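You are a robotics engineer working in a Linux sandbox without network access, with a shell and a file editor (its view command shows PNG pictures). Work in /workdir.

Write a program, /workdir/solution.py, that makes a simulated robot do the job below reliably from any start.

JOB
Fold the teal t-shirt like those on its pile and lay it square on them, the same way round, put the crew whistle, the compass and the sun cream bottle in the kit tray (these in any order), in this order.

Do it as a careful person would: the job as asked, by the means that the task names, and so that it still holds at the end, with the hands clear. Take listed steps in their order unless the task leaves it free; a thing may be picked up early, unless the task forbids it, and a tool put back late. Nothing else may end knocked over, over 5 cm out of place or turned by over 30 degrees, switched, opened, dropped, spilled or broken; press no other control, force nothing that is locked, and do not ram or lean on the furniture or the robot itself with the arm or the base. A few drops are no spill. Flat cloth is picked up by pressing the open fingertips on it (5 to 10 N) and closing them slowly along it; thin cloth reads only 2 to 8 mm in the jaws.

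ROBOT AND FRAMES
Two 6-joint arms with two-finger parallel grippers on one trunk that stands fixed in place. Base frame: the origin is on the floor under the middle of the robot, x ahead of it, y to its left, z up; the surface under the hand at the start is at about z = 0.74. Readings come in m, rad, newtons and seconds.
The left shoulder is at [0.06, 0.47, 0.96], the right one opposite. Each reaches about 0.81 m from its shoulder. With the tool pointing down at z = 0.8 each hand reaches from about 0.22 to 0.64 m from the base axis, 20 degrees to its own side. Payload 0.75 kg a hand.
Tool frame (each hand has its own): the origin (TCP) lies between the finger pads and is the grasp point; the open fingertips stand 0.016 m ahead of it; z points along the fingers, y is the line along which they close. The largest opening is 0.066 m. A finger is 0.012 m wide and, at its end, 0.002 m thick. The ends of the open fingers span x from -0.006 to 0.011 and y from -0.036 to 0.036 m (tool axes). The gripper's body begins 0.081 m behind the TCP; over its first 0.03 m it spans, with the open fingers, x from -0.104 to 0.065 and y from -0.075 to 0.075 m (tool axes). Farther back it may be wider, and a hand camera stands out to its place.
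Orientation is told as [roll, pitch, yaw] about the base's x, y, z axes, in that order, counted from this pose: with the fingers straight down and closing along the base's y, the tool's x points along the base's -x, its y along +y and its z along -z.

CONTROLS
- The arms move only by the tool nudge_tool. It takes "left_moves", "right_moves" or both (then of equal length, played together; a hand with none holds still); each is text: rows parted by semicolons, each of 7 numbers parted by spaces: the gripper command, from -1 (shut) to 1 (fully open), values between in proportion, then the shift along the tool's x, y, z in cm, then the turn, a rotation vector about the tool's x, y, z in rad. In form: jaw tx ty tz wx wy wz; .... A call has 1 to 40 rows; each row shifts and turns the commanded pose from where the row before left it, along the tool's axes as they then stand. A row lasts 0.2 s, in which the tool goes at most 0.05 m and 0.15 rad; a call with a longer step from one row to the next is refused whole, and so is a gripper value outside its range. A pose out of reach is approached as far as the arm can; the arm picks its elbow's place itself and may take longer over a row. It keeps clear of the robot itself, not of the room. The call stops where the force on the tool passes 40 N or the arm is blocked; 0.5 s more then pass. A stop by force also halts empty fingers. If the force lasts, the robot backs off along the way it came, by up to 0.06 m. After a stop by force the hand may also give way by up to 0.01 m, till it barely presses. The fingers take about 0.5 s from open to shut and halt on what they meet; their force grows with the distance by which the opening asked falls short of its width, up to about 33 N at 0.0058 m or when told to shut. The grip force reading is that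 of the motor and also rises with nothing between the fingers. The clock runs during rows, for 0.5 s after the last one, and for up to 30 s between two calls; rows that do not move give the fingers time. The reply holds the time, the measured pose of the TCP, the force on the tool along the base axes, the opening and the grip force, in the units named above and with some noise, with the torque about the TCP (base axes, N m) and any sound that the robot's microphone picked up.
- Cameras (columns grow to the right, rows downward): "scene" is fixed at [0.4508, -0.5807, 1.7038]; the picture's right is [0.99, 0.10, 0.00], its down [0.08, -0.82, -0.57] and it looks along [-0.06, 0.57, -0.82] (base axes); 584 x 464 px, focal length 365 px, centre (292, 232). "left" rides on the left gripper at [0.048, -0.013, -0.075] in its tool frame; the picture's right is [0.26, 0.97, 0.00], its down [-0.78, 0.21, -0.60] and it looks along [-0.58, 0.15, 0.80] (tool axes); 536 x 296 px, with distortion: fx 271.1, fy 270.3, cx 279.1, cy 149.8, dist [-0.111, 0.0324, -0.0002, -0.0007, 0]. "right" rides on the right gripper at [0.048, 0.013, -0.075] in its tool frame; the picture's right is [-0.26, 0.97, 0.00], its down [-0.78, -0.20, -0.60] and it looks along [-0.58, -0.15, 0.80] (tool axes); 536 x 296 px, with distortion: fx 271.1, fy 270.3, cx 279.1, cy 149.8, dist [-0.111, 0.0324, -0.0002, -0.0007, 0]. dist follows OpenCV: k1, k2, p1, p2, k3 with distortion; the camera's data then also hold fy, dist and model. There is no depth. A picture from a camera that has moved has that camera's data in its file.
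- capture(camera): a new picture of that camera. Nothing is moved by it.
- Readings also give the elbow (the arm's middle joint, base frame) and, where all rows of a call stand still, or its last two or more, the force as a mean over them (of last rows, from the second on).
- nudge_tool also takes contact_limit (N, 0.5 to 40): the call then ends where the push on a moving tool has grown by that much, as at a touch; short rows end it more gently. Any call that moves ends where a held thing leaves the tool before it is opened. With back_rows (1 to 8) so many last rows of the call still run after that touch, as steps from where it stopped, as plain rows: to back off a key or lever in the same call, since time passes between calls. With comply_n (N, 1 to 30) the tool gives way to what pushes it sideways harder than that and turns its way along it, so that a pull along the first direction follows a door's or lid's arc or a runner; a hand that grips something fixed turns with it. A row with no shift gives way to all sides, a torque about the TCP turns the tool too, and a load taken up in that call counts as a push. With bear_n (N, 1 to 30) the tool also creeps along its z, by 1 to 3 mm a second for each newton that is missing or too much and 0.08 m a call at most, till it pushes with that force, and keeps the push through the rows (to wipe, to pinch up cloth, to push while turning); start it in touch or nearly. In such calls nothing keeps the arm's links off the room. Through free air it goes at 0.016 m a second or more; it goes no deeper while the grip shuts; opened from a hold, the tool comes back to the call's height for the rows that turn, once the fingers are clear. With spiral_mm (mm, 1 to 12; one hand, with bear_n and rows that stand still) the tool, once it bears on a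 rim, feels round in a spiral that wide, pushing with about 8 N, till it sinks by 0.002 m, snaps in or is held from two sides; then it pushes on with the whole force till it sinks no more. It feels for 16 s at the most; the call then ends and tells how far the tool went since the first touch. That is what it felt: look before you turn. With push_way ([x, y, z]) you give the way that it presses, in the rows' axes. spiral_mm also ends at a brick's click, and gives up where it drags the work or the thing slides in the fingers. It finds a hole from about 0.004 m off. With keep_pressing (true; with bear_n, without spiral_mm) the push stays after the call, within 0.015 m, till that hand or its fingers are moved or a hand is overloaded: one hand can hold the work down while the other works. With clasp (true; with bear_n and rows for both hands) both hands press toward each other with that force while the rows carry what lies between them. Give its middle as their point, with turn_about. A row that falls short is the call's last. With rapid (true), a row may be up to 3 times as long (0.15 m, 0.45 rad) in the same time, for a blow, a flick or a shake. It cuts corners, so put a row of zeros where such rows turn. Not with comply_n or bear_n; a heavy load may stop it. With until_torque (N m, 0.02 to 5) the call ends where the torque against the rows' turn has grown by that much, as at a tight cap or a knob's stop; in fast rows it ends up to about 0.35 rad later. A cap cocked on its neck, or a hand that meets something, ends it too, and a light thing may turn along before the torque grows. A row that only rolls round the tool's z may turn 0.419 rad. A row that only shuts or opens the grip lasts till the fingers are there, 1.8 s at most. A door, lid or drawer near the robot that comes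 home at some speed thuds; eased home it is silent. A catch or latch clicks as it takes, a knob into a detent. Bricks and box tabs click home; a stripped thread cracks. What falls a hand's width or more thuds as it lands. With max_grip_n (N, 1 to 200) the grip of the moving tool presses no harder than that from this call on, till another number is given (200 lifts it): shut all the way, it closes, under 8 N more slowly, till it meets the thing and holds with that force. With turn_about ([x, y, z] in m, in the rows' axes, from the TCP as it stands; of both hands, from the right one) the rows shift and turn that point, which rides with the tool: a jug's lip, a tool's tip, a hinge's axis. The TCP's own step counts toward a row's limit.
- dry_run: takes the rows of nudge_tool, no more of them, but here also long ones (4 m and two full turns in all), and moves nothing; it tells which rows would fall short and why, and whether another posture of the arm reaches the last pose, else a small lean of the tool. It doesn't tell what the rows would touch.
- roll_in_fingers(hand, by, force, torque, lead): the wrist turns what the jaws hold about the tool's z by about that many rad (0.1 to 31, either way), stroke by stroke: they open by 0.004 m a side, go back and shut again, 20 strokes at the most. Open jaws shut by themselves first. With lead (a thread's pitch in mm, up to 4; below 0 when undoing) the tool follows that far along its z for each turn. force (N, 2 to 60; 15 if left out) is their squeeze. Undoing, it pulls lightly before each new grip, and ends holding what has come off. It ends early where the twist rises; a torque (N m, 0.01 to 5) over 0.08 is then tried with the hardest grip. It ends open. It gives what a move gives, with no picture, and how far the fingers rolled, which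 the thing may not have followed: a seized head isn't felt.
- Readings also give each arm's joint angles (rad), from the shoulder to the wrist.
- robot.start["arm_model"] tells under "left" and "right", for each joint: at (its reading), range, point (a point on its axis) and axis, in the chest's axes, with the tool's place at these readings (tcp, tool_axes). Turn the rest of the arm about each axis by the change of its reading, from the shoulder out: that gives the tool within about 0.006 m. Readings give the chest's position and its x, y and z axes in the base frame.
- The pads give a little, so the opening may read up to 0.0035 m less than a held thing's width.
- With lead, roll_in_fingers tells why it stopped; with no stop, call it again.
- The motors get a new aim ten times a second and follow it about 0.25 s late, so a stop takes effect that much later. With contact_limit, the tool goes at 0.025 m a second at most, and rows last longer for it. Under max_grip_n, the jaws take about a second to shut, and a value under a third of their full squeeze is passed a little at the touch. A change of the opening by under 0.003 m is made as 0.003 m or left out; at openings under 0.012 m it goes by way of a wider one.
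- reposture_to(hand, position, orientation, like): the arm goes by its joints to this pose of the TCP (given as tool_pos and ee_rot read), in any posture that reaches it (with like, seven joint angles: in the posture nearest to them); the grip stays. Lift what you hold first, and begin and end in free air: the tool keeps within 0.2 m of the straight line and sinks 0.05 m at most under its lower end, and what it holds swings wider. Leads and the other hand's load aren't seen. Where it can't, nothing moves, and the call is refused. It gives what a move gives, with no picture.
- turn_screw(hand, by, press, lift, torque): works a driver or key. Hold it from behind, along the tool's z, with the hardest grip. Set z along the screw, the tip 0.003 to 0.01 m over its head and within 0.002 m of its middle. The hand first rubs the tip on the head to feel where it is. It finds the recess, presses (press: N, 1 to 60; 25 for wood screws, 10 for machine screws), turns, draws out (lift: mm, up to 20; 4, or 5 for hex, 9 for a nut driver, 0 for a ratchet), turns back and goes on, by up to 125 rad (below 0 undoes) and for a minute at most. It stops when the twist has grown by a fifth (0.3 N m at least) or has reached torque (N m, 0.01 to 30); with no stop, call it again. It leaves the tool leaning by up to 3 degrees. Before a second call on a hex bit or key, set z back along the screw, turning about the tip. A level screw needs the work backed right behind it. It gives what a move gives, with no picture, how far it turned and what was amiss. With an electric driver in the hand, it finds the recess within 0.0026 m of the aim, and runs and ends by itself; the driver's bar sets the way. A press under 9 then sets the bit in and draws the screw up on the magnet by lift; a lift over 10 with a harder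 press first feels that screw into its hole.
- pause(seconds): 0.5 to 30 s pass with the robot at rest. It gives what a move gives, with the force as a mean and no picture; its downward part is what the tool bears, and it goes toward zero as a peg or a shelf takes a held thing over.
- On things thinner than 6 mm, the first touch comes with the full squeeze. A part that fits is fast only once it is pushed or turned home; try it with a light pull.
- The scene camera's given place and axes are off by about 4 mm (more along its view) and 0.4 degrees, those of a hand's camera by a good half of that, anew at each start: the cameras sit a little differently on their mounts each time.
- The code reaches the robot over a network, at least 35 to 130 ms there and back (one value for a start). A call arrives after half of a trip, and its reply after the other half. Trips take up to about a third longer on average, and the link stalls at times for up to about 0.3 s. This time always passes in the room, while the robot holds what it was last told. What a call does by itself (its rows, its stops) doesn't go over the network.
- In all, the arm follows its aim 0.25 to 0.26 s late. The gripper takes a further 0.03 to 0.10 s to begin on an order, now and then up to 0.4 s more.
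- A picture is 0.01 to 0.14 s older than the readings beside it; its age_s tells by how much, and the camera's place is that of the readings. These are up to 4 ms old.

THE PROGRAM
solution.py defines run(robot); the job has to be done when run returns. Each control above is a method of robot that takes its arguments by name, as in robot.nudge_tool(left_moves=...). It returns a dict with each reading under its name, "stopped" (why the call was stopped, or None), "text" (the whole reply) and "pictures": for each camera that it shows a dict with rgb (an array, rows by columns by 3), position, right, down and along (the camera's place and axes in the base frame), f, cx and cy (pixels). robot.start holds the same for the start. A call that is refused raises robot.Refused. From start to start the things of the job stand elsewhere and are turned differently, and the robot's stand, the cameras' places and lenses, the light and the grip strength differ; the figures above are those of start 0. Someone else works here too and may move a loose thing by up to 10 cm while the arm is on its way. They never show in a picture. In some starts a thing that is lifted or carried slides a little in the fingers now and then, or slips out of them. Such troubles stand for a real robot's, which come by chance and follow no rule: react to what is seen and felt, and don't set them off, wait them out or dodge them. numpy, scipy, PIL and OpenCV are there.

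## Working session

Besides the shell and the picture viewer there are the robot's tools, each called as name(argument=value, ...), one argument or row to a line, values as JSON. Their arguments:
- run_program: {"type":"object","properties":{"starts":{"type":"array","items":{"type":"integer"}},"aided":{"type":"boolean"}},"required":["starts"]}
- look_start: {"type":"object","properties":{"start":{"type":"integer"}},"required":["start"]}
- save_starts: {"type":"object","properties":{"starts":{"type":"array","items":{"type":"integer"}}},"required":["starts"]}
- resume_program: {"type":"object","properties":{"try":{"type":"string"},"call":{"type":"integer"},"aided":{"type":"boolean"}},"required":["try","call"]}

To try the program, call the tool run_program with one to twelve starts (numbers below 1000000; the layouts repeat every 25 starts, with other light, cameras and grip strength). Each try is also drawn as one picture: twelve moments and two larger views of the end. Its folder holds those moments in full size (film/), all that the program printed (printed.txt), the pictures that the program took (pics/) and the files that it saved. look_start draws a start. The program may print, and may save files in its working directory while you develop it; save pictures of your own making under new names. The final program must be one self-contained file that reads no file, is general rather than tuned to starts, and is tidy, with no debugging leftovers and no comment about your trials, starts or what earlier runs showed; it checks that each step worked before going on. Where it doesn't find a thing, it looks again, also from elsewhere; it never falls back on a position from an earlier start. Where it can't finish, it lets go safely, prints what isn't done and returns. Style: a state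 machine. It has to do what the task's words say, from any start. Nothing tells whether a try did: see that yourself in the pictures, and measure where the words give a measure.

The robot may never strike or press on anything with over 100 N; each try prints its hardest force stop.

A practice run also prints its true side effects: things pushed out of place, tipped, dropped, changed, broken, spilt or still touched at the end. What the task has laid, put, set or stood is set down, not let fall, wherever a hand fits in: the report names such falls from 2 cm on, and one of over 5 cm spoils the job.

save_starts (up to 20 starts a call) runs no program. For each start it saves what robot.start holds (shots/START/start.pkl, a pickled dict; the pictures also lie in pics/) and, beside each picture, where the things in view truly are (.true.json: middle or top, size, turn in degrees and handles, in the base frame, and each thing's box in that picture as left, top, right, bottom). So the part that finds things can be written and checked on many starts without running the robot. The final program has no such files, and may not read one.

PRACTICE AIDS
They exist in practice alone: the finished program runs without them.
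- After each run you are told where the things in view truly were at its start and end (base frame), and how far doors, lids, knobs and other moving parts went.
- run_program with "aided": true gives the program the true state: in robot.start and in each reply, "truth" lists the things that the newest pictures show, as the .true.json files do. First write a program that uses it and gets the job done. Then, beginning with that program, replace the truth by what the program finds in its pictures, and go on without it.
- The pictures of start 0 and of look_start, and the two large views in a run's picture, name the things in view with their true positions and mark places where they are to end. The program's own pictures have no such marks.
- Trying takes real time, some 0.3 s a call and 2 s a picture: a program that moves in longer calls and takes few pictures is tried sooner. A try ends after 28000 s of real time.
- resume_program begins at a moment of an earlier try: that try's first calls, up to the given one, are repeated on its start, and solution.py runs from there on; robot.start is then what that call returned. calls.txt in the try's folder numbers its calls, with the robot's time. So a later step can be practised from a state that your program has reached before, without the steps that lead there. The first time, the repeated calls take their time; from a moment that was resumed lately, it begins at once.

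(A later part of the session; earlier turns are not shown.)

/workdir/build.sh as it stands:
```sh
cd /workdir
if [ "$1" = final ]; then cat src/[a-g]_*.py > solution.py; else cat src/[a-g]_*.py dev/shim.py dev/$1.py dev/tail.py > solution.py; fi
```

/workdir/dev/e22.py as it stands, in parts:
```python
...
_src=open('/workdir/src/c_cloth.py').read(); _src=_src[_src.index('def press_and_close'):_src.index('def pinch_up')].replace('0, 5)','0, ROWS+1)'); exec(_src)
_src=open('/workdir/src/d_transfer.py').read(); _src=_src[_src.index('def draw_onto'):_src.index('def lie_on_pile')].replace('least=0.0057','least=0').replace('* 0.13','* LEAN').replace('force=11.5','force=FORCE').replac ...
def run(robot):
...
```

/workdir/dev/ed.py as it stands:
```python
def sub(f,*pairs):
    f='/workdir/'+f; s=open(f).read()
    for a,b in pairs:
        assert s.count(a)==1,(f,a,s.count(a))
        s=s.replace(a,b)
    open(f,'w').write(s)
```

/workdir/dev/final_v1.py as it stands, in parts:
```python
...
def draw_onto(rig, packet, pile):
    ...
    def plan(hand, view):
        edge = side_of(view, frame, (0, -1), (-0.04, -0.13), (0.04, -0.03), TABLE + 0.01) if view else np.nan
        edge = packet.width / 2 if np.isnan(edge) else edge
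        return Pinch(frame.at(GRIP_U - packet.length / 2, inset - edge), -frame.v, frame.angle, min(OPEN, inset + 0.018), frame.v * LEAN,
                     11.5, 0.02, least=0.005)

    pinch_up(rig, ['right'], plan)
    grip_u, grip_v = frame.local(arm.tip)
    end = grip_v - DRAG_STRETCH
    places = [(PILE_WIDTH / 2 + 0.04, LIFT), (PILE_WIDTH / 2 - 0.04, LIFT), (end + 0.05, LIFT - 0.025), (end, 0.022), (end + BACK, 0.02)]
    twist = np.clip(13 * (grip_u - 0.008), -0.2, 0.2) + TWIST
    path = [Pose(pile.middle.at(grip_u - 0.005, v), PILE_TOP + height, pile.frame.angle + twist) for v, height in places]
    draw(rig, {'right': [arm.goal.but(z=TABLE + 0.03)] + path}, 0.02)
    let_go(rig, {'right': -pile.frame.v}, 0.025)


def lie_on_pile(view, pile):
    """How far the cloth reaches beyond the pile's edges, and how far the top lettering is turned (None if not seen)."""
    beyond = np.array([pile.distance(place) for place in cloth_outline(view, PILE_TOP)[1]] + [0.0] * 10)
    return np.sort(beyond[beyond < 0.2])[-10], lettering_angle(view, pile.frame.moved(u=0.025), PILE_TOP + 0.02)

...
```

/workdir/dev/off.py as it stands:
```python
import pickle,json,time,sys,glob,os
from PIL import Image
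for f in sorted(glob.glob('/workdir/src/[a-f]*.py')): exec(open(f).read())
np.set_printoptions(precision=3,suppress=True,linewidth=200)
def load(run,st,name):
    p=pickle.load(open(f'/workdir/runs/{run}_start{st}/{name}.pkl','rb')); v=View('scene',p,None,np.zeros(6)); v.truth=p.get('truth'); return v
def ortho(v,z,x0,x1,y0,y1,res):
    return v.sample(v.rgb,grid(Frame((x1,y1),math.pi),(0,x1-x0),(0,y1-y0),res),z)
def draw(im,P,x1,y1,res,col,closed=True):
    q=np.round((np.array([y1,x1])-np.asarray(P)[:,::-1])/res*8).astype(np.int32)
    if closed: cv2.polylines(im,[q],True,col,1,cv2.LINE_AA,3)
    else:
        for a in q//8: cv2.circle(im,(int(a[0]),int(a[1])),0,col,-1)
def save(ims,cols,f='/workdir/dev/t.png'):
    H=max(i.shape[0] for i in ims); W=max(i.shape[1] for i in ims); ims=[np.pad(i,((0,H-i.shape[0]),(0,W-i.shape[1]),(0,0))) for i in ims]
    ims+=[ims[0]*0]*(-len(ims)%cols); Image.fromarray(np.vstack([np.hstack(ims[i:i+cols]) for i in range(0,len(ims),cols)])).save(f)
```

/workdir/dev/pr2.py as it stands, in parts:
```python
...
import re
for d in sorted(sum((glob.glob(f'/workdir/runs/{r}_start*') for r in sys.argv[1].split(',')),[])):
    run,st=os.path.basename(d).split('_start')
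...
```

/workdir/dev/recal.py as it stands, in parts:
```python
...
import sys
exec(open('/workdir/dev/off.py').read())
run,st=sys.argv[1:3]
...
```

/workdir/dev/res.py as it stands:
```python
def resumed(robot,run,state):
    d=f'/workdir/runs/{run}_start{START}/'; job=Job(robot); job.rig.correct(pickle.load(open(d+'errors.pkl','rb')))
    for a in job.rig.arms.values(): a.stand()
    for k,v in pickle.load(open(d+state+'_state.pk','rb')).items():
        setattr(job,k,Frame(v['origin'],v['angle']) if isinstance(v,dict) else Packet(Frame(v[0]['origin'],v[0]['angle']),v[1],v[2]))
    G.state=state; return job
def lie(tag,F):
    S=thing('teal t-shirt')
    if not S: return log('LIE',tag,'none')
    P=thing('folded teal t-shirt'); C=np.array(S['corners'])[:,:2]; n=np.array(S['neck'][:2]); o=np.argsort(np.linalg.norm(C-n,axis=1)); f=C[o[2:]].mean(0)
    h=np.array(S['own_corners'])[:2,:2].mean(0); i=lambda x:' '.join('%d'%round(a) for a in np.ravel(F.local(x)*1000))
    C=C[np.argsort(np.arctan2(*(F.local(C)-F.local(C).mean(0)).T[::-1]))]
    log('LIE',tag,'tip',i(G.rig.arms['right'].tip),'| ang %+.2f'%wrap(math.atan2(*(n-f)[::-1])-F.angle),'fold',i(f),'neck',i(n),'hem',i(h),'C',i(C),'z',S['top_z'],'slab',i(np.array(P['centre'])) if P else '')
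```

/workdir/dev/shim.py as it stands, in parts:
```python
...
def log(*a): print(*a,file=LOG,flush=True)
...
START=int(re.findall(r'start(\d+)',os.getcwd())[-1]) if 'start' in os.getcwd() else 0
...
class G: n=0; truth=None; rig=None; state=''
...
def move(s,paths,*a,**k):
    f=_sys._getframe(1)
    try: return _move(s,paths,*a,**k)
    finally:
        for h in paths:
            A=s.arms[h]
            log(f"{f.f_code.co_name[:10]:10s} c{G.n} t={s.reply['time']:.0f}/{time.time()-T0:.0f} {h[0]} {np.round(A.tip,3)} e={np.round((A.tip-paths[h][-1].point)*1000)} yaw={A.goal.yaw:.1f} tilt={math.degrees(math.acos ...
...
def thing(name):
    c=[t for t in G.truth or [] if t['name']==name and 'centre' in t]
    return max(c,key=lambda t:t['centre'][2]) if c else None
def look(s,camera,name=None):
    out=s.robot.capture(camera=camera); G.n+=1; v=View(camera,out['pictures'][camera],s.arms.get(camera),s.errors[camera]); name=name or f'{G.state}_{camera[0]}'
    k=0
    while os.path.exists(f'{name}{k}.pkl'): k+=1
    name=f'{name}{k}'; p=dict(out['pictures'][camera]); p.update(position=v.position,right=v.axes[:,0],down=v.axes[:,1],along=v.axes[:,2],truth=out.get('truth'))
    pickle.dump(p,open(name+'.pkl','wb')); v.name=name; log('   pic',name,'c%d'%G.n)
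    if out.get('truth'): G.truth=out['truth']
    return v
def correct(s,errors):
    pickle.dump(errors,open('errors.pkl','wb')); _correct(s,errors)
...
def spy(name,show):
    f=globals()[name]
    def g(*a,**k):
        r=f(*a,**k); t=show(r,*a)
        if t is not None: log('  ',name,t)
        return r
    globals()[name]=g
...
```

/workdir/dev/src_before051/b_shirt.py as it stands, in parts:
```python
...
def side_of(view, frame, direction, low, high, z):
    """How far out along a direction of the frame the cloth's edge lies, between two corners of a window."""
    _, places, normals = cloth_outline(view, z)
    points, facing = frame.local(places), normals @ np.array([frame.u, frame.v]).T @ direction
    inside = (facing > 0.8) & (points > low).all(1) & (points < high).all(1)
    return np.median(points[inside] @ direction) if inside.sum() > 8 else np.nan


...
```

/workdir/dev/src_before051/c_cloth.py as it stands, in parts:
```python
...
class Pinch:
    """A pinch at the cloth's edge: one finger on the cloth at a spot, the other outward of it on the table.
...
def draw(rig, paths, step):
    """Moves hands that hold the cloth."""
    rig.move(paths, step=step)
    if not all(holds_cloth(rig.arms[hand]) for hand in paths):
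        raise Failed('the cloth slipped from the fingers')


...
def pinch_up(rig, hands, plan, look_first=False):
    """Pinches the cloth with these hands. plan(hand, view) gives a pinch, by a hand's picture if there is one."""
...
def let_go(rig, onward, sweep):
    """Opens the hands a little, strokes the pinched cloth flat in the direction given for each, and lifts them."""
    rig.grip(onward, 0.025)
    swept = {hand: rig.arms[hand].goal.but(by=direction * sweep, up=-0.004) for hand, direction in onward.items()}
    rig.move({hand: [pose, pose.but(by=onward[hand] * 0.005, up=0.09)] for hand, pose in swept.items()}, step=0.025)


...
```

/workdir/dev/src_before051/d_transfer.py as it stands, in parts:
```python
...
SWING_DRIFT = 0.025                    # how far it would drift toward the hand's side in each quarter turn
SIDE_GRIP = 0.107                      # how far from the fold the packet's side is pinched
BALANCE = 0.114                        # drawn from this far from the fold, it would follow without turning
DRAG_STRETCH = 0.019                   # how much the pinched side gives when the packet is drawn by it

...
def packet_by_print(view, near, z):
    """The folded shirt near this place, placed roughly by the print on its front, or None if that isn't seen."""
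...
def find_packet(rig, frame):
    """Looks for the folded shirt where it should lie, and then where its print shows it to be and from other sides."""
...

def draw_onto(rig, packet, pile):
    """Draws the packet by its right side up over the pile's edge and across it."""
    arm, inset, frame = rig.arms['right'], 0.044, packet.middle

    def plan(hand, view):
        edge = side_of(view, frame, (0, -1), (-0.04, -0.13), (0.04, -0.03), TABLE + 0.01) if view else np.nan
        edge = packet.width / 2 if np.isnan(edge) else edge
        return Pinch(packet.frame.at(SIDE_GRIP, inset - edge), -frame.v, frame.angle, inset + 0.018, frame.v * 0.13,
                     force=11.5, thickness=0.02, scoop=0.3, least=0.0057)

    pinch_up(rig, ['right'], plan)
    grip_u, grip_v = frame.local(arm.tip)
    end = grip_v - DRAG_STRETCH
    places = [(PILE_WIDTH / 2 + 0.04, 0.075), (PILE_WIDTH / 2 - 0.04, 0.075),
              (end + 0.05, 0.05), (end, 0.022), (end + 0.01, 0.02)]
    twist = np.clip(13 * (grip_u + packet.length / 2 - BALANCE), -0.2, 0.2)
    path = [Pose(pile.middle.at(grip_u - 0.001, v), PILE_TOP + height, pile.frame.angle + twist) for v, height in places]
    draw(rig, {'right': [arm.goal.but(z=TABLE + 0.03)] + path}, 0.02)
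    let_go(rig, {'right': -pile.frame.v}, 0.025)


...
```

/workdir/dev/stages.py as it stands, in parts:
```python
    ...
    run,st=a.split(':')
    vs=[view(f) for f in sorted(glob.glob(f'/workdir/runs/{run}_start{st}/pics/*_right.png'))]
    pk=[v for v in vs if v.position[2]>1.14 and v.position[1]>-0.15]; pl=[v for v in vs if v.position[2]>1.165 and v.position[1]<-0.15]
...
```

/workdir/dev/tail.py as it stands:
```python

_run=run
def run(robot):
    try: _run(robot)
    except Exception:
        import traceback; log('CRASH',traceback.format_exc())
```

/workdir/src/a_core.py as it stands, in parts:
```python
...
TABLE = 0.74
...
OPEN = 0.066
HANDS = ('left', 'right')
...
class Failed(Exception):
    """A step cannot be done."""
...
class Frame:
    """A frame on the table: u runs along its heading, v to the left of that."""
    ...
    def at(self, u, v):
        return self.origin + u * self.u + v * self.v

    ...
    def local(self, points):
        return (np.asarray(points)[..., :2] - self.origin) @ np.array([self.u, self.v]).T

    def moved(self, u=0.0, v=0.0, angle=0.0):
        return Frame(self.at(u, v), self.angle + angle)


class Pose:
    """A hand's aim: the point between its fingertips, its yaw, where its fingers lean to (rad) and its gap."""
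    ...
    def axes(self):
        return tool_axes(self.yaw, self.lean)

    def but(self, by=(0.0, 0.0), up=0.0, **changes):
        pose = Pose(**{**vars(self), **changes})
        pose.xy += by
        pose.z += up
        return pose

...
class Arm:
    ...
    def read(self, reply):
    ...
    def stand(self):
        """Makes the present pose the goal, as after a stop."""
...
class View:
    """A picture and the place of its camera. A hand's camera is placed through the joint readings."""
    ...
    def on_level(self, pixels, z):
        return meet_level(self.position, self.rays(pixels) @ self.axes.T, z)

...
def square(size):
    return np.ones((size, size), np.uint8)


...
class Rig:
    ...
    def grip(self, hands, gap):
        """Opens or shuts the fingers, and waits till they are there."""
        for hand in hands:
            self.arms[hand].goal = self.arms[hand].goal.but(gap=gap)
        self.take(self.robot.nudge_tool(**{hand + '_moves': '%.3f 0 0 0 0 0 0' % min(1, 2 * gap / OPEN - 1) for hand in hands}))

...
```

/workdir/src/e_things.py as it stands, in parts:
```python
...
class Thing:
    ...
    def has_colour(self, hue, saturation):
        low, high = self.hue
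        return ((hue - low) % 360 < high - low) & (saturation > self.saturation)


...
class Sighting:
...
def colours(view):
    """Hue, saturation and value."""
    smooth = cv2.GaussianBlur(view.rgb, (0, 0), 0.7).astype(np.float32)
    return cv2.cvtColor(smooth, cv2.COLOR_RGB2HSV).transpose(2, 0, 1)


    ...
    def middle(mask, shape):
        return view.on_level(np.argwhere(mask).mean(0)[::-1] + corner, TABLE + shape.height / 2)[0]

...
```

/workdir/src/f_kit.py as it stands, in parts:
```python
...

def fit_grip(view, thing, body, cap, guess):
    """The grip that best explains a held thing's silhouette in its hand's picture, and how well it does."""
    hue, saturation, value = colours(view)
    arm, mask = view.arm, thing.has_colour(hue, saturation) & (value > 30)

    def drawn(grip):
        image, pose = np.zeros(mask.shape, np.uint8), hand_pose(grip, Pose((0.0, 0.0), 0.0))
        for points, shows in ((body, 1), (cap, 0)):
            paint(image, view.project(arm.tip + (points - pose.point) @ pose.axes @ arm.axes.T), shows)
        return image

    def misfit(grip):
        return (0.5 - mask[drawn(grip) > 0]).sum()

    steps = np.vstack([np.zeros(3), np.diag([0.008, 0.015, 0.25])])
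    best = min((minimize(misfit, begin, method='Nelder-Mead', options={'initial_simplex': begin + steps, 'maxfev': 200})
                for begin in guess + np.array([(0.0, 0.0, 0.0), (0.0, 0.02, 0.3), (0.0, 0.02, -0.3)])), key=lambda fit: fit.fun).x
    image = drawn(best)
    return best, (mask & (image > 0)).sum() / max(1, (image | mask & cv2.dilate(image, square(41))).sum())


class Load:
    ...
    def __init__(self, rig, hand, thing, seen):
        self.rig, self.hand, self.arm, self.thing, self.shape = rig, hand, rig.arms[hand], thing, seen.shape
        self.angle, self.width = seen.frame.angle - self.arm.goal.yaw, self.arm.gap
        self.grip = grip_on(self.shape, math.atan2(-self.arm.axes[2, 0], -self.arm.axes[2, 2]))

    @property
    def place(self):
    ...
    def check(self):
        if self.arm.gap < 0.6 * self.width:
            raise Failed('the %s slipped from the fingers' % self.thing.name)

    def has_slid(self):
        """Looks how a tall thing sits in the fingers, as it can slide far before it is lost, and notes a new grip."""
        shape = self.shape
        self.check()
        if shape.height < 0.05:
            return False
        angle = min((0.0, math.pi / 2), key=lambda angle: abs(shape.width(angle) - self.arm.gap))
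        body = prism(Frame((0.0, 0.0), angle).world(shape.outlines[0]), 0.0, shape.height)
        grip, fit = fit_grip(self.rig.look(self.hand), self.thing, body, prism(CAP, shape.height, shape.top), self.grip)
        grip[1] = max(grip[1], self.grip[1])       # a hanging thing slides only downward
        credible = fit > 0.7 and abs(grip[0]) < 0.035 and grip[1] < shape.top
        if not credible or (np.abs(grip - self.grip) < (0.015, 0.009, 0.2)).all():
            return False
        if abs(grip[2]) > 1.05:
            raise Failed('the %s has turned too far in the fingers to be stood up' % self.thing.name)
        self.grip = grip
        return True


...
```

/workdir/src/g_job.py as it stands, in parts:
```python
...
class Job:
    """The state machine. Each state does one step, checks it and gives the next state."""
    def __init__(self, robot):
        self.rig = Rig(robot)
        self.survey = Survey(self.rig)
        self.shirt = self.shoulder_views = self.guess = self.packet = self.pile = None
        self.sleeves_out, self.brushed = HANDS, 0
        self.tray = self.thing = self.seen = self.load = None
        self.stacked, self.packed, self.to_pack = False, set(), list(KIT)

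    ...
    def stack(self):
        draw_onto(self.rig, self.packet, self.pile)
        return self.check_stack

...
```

View /workdir/dev/t.png

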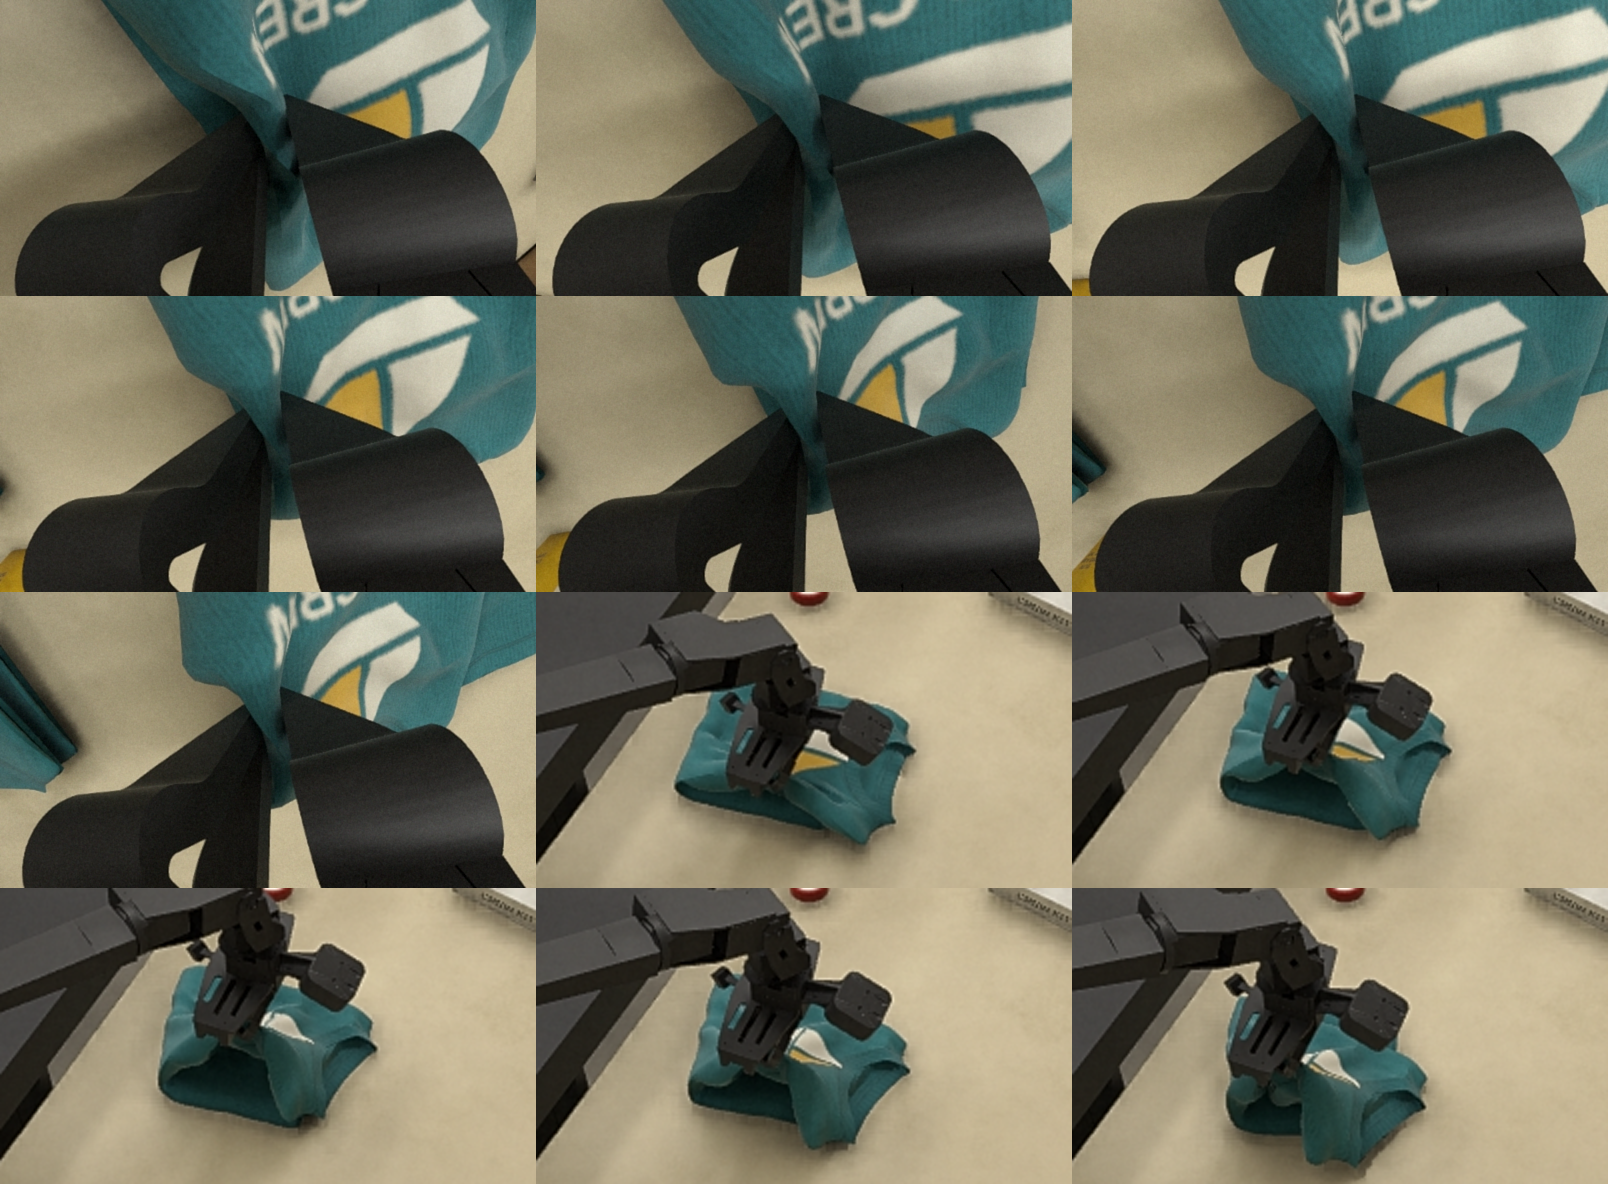

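```bash
cd /workdir && cat > dev/e24.py <<'E'
exec(open('/workdir/dev/res.py').read())
exec(open('/workdir/dev/opt.py').read())
def trial(rig,frame):
    arm=rig.arms['right']; held=arm.goal.but(xy=arm.tip[:2],z=TABLE+0.02); g=arm.gap
    rig.move({'right':[held,held.but(by=frame.v*INW,z=TABLE+LIFT,lean=(0,0))]},step=0.02); rig.look('scene')
    log('TRIAL',g,arm.gap); return held,arm.gap>max(0.0055,g-0.0015)
def back(rig,frame,held):
    rig.move({'right':[held.but(by=-frame.v*BACK,lean=(0,0))]},step=0.02); let_go(rig,{'right':-frame.v},SWEEP)
def run(robot):
    d=f'/workdir/runs/057_start{START}/'; job=Job(robot); rig=job.rig; rig.correct(pickle.load(open(d+'errors.pkl','rb')))
    for a in rig.arms.values(): a.stand()
    G.state='x'; arm=rig.arms['right']; arm.goal=arm.goal.but(gap=0.0)
    frame=Frame((0.37,0.07),0.1)
    held,ok=trial(rig,frame); back(rig,frame,held)
    packet=find_packet(rig,frame.moved(u=-0.11)); frame=packet.middle; lie('back',frame)
    def plan(hand, view):
        edge = side_of(view, frame, (0, -1), (-0.04, -0.13), (0.04, -0.03), TABLE + 0.01) if view else np.nan
        edge = packet.width / 2 if np.isnan(edge) else edge
        return Pinch(packet.frame.at(SIDE_GRIP, INSET - edge), -frame.v, frame.angle, INSET + OUT, frame.v * LEAN,
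                     force=FORCE, thickness=0.02, scoop=SCOOP, least=0.0057)
    pinch_up(rig,['right'],plan); rig.look('right')
    held,ok=trial(rig,frame)
    rig.move({'right':[arm.goal.but(by=-frame.v*0.12,z=TABLE+0.117)]},step=0.02); rig.look('scene')
E
cat > dev/opt.py <<'E'
SCOOP=0.3; LEAN=0.13; FORCE=11.5; INSET=0.054; OUT=0.012; SIDE_GRIP=0.107; INW=0.025; LIFT=0.06; BACK=0.01; SWEEP=0.025
E
bash build.sh e24
cat > dev/v24.py <<'E'
import cv2,glob,numpy as np,sys,os
d=sorted(glob.glob('/workdir/runs/*_start*'))[-1] if len(sys.argv)<2 else sys.argv[1]
os.system(f'cut -c1-170 {d}/log.txt | grep -v " pic "')
fs=[f for f in sorted(glob.glob(d+'/pics/*.png')) if int(f.split('/')[-1][:3])>100]
ims=[]
for f in fs:
    im=cv2.imread(f); ims.append(cv2.resize(im[170:366,100:455],(536,296),interpolation=cv2.INTER_CUBIC) if 'scene' in f else im)
ims+=[ims[0]*0]*(-len(ims)%3)
cv2.imwrite('/workdir/dev/t.png',np.vstack([np.hstack(ims[i:i+3]) for i in range(0,len(ims),3)]))
E
```

```text
(no output)
```

resume_program(
  try="057_start848",
  call=84,
  aided=true,
)

```text
start 848: the program ran to its end; ended at 169 s after 16 calls; force stops 0; side effects: crew tee is still touched; picture: runs/060_start848/film.png
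truly, at the start (base frame, m): teal t-shirt middle [0.461, 0.05, 0.742], its own corners (two of the hem, then the upper outer ends) [[0.229, -0.117, 0.742], [0.23, 0.216, 0.742], [0.576, 0.302, 0.743], [0.576, -0.203, 0.743]], the middle of its top edge [0.664, 0.05, 0.742], 100% lying open; crew whistle middle [0.408, 0.544, 0.75], turned 62.0 degrees; kit tray top [0.547, 0.456, 0.744], turned -11.0 degrees; compass middle [0.262, 0.3, 0.749], turned -105.0 degrees; sun cream bottle middle [0.513, -0.271, 0.783], turned -86.0 degrees; kit tray middle [0.547, 0.456, 0.757], turned -11.0 degrees; folded teal t-shirt middle [0.331, -0.296, 0.771], turned -90.0 degrees; folded teal t-shirt middle [0.329, -0.294, 0.75], turned -93.0 degrees
truly, at the end (base frame, m): teal t-shirt middle [0.377, -0.057, 0.808], its own corners (two of the hem, then the upper outer ends) [[0.442, -0.034, 0.776], [0.445, -0.043, 0.796], [0.409, -0.032, 0.766], [0.408, -0.059, 0.852]], the middle of its top edge [0.484, -0.051, 0.783], 16% lying open; crew whistle middle [0.408, 0.544, 0.75], turned 62.0 degrees; kit tray top [0.547, 0.456, 0.744], turned -11.0 degrees; compass middle [0.262, 0.3, 0.749], turned -105.0 degrees; sun cream bottle middle [0.513, -0.271, 0.783], turned -86.0 degrees; folded teal t-shirt middle [0.331, -0.296, 0.771], turned -90.0 degrees; folded teal t-shirt middle [0.329, -0.294, 0.75], turned -93.0 degrees; kit tray middle [0.547, 0.456, 0.757], turned -11.0 degrees
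```

```bash
cd /workdir && python3 dev/v24.py
```

```text
trial      c1 t=147/48 r [0.358 0.039 0.786] e=[ -5.  -4. -14.] yaw=0.1 tilt=1 F=[ -7. -13.   1.] gap=0.0046
TRIAL 0.0072 0.0046
back       c3 t=148/62 r [0.367 0.008 0.757] e=[-0. -1. -3.] yaw=0.1 tilt=1 F=[ 8. 12. -3.] gap=0.0046
let_go     c5 t=151/88 r [ 0.371 -0.021  0.846] e=[1. 0. 0.] yaw=0.1 tilt=1 F=[-0. -0. -4.] gap=0.0247
look_down  c6 t=155/92 r [0.365 0.055 1.065] e=[-1.  0.  5.] yaw=-1.6 tilt=27 F=[4. 5. 2.] gap=0.0655
   measure_packet x_r0 (0.250,0.043,0.17) L=0.232 W=0.181 rel [-0.012 -0.015] 0.07
LIE back tip 0 -9 | ang -0.01 fold -116 5 neck 106 3 hem 60 17 C -117 -73 94 -85 99 81 -116 83 z 0.778 slab 
hover      c8 t=159/99 r [ 0.367 -0.009  0.814] e=[ 0. -3. -1.] yaw=0.2 tilt=7 F=[1. 2. 2.] gap=0.0655
press_and_ c9 t=160/100 r [ 0.364 -0.005  0.781] e=[-3.  2.  0.] yaw=0.2 tilt=7 F=[1. 2. 2.] gap=0.0655
press_and_ c10 t=162/110 r [ 0.371 -0.005  0.743] e=[4. 2. 4.] yaw=0.2 tilt=8 F=[-1. -2. 16.] gap=0.0658
press_and_ c11 t=165/141 r [0.371 0.03  0.746] e=[ 9.  4. 13.] yaw=0.2 tilt=26 F=[3. 2. 8.] gap=0.0079
   press_and_close PINCH x {'r': 0.0079}
trial      c13 t=166/168 r [0.367 0.056 0.8  ] e=[ 1.  2. -0.] yaw=0.2 tilt=5 F=[ -7. -12.  -0.] gap=0.0077
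TRIAL 0.0079 0.0077
run        c15 t=169/191 r [ 0.389 -0.066  0.853] e=[ 2. -2. -4.] yaw=0.2 tilt=0 F=[ 6.  8. -2.] gap=0.0077
```

View /workdir/dev/t.png

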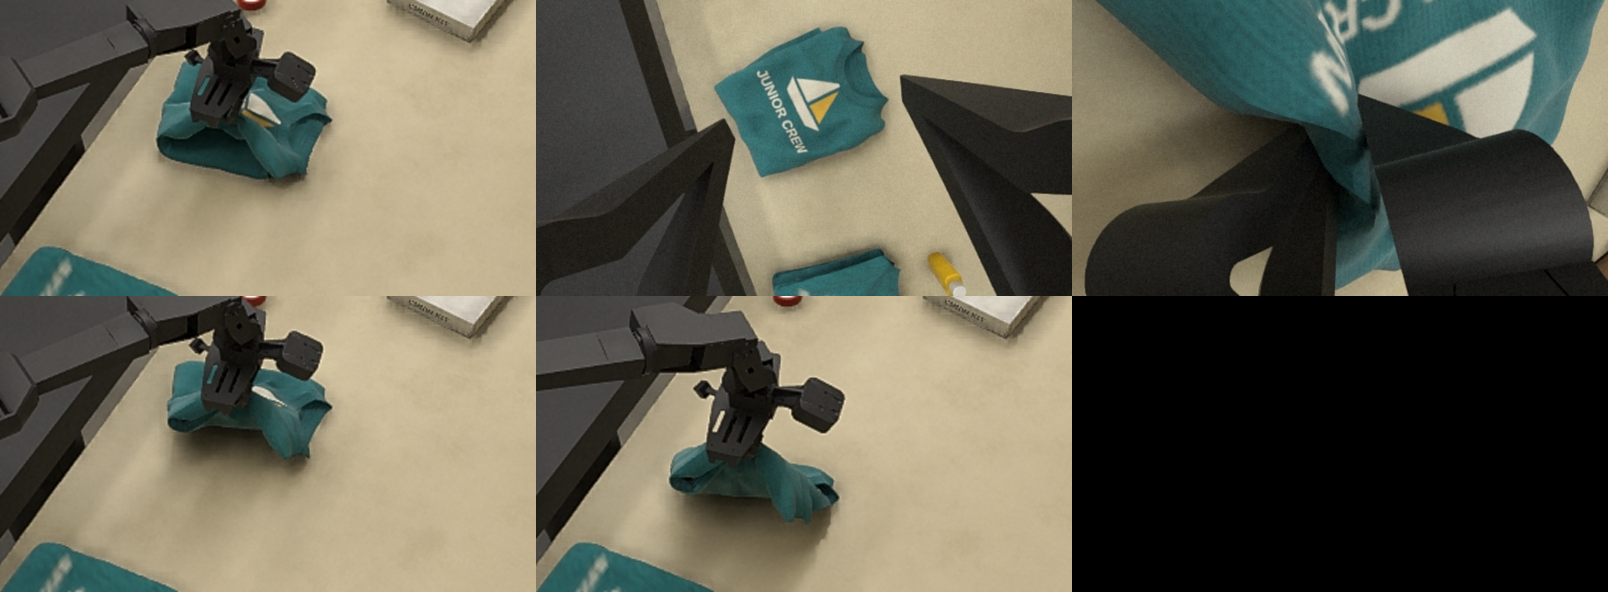

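```bash
cd /workdir && cat > dev/first.py <<'E'
import sys,glob,json,re
exec(open('/workdir/dev/off.py').read())
def view(f):
    p=json.load(open(f[:-4]+'.json')); p['rgb']=np.array(Image.open(f).convert('RGB'))
    return View('scene',p,None,np.zeros(6))
ims=[]
for d in sum((sorted(glob.glob(f'/workdir/runs/{r}_start*')) for r in sys.argv[1:]),[]):
    vs=[view(f) for f in sorted(glob.glob(d+'/pics/*_right.png'))]
    pk=[v for v in vs if v.position[2]>1.14 and v.position[1]>-0.15]
    v=pk[0]; z=0.755; c=v.on_level([(279,80)],z)[0]
    p=packet_by_print(v,c,0.765); c=p.middle.origin if p else c
    im=ortho(v,z,c[0]-0.14,c[0]+0.14,c[1]-0.125,c[1]+0.125,0.00125).copy(); cv2.putText(im,d[-3:],(4,16),0,0.6,(0,0,0),2); ims.append(im)
save(ims,8)
E
ls -d runs/*_start800 runs/*_start815; python3 dev/first.py 049 050 056 057
```

```text
runs/049_start800
runs/050_start815
runs/052_start800
runs/054_start800
runs/055_start800
```

View /workdir/dev/t.png

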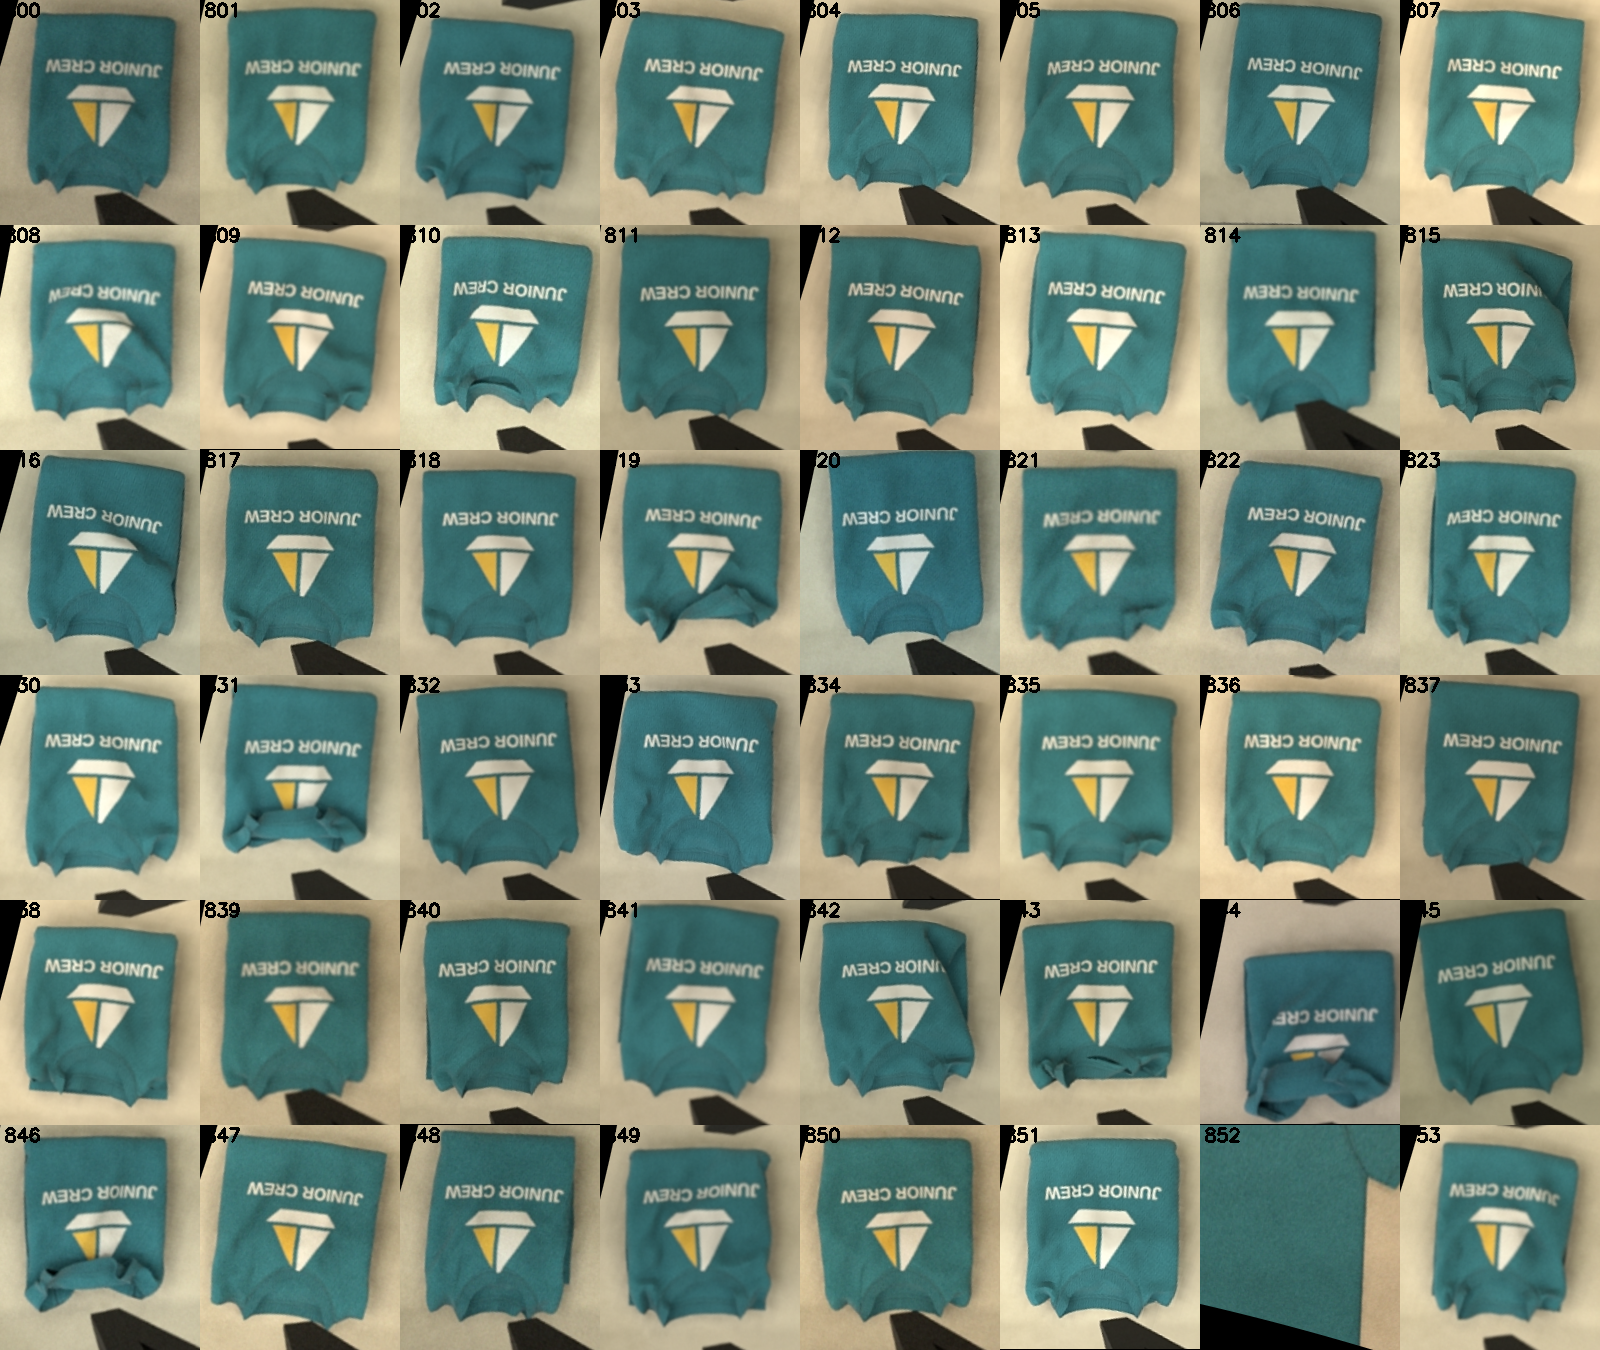

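```bash
cd /workdir && cp -r src dev/src_before061 && python3 - <<'E'
exec(open('dev/ed.py').read())
sub('src/d_transfer.py',
('''SIDE_GRIP = 0.107                      # how far from the fold the packet's side is pinched
''','''SIDE_GRIP = 0.107                      # how far from the fold the packet's side is pinched
BOTH_HALVES = 0.0057                   # the least that the fingers then read
'''),
('''def draw_onto(rig, packet, pile):
    """Draws the packet by its right side up over the pile's edge and across it."""
    arm, inset, frame = rig.arms['right'], 0.044, packet.middle
''','''def lift_side(rig, packet, inset):
    """Pinches the packet's right side this far in and peels it up. Gives the grip's place from the packet's middle.

    If the fingers close further as they rise, the lower half has stayed behind, and the side is laid back.
    """
    arm, frame = rig.arms['right'], packet.middle
'''),
('''-frame.v, frame.angle, inset + 0.018, frame.v * 0.13,
                     force=11.5, thickness=0.02, scoop=0.3, least=0.0057)

    pinch_up(rig, ['right'], plan)
    grip_u, grip_v = frame.local(arm.tip)
''','''-frame.v, frame.angle, min(OPEN, inset + 0.018),
                     frame.v * 0.13, force=11.5, thickness=0.02, scoop=0.3, least=BOTH_HALVES)

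    pinch_up(rig, ['right'], plan)
    low, gap = Pose(arm.tip[:2], TABLE + 0.02, frame.angle), arm.gap
    draw(rig, {'right': [low.but(lean=arm.goal.lean), low.but(by=frame.v * 0.025, up=0.04)]}, 0.02)
    if arm.gap < max(0.93 * BOTH_HALVES, gap - 0.0012):
        draw(rig, {'right': [low.but(by=-frame.v * 0.01)]}, 0.02)
        let_go(rig, {'right': -frame.v}, 0.025)
        raise Failed("the shirt's lower half did not come along")
    return frame.local(low.xy)


def draw_onto(rig, packet, pile, inset):
    """Draws the packet by its right side up over the pile's edge and across it."""
    grip_u, grip_v = lift_side(rig, packet, inset)
'''),
('''    draw(rig, {'right': [arm.goal.but(z=TABLE + 0.03)] + path}, 0.02)
''','''    draw(rig, {'right': path}, 0.02)
'''))
sub('src/g_job.py',
('''self.sleeves_out, self.brushed = HANDS, 0''','''self.sleeves_out, self.brushed, self.side_pinches = HANDS, 0, 0'''),
('''        draw_onto(self.rig, self.packet, self.pile)
''','''        self.side_pinches += 1
        draw_onto(self.rig, self.packet, self.pile, inset=0.044 if self.side_pinches == 1 else 0.054)
'''))
sub('src/f_kit.py',
('''def fit_grip(view, thing, body, cap, guess):
    """The grip that best explains a held thing's silhouette in its hand's picture, and how well it does."""
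    hue, saturation, value = colours(view)
    arm, mask = view.arm, thing.has_colour(hue, saturation) & (value > 30)
''','''def held_mask(view, thing):
    hue, saturation, value = colours(view)
    return thing.has_colour(hue, saturation) & (value > 30)


def fit_grip(view, thing, body, cap, guess):
    """The grip that best explains a held thing's silhouette in its hand's picture, and how well it does."""
    arm, mask = view.arm, held_mask(view, thing)
'''),
('''math.atan2(-self.arm.axes[2, 0], -self.arm.axes[2, 2]))
''','''math.atan2(-self.arm.axes[2, 0], -self.arm.axes[2, 2]))
        self.first_mask = held_mask(rig.look(hand), thing)
'''),
('''        """Looks how a tall thing sits in the fingers, as it can slide far before it is lost, and notes a new grip."""
        shape = self.shape
        self.check()
        if shape.height < 0.05:
            return False
''','''        """Looks how the thing sits in the fingers. A tall one gets its new grip noted; a low one has to be gripped anew."""
        self.check()
        shape, view = self.shape, self.rig.look(self.hand)
        if shape.height < 0.05:
            mask = cv2.dilate(held_mask(view, self.thing).astype(np.uint8), square(21))
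            if mask[self.first_mask].sum() < 0.7 * self.first_mask.sum():
                raise Failed('the %s has turned in the fingers' % self.thing.name)
            return False
'''),
('''fit_grip(self.rig.look(self.hand), self.thing''','''fit_grip(view, self.thing'''))
E
cat > dev/e25.py <<'E'
exec(open('/workdir/dev/res.py').read())
spy('held_mask',lambda r,v,t:'MASK %s %s %d'%(v.name,t.name,r.sum()))
def run(robot):
    d=f'/workdir/runs/057_start{START}/'; job=Job(robot); rig=job.rig; rig.correct(pickle.load(open(d+'errors.pkl','rb')))
    for a in rig.arms.values(): a.stand()
    G.state='x'; arm=rig.arms['right']; arm.goal=arm.goal.but(gap=0.0)
    frame=Frame((0.37,0.07),0.1)
    low=Pose(arm.tip[:2],TABLE+0.02,0.1)
    draw(rig, {'right': [low.but(lean=arm.goal.lean), low.but(by=frame.v * 0.025, up=0.04)]}, 0.02)
    draw(rig, {'right': [low.but(by=-frame.v * 0.01)]}, 0.02)
    let_go(rig, {'right': -frame.v}, 0.025)
    job.guess=frame.moved(u=-0.11); job.side_pinches=1
    def start(): return job.check_packet
    job.find_shirt=start
    job.run()
E
bash build.sh e25
```

```text
(no output)
```

resume_program(
  try="057_start848",
  call=84,
  aided=true,
)

```text
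start 848: the program ran to its end; ended at 300 s after 102 calls; force stops 0; side effects: none; picture: runs/061_start848/film.png
truly, at the start (base frame, m): teal t-shirt middle [0.461, 0.05, 0.742], its own corners (two of the hem, then the upper outer ends) [[0.229, -0.117, 0.742], [0.23, 0.216, 0.742], [0.576, 0.302, 0.743], [0.576, -0.203, 0.743]], the middle of its top edge [0.664, 0.05, 0.742], 100% lying open; crew whistle middle [0.408, 0.544, 0.75], turned 62.0 degrees; kit tray top [0.547, 0.456, 0.744], turned -11.0 degrees; compass middle [0.262, 0.3, 0.749], turned -105.0 degrees; sun cream bottle middle [0.513, -0.271, 0.783], turned -86.0 degrees; kit tray middle [0.547, 0.456, 0.757], turned -11.0 degrees; folded teal t-shirt middle [0.331, -0.296, 0.771], turned -90.0 degrees; folded teal t-shirt middle [0.329, -0.294, 0.75], turned -93.0 degrees
truly, at the end (base frame, m): teal t-shirt middle [0.326, -0.303, 0.796], its own corners (two of the hem, then the upper outer ends) [[0.396, -0.274, 0.791], [0.398, -0.299, 0.791], [0.367, -0.263, 0.796], [0.353, -0.354, 0.798]], the middle of its top edge [0.44, -0.307, 0.789], 26% lying open; crew whistle middle [0.569, 0.422, 0.754], turned -5.0 degrees; kit tray top [0.551, 0.462, 0.744], turned -11.0 degrees; compass middle [0.583, 0.483, 0.753], turned -25.0 degrees; sun cream bottle middle [0.52, 0.464, 0.787], turned -9.0 degrees; folded teal t-shirt middle [0.331, -0.296, 0.771], turned -90.0 degrees; folded teal t-shirt middle [0.329, -0.294, 0.75], turned -93.0 degrees; kit tray middle [0.551, 0.462, 0.757], turned -11.0 degrees
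The job is done.
```

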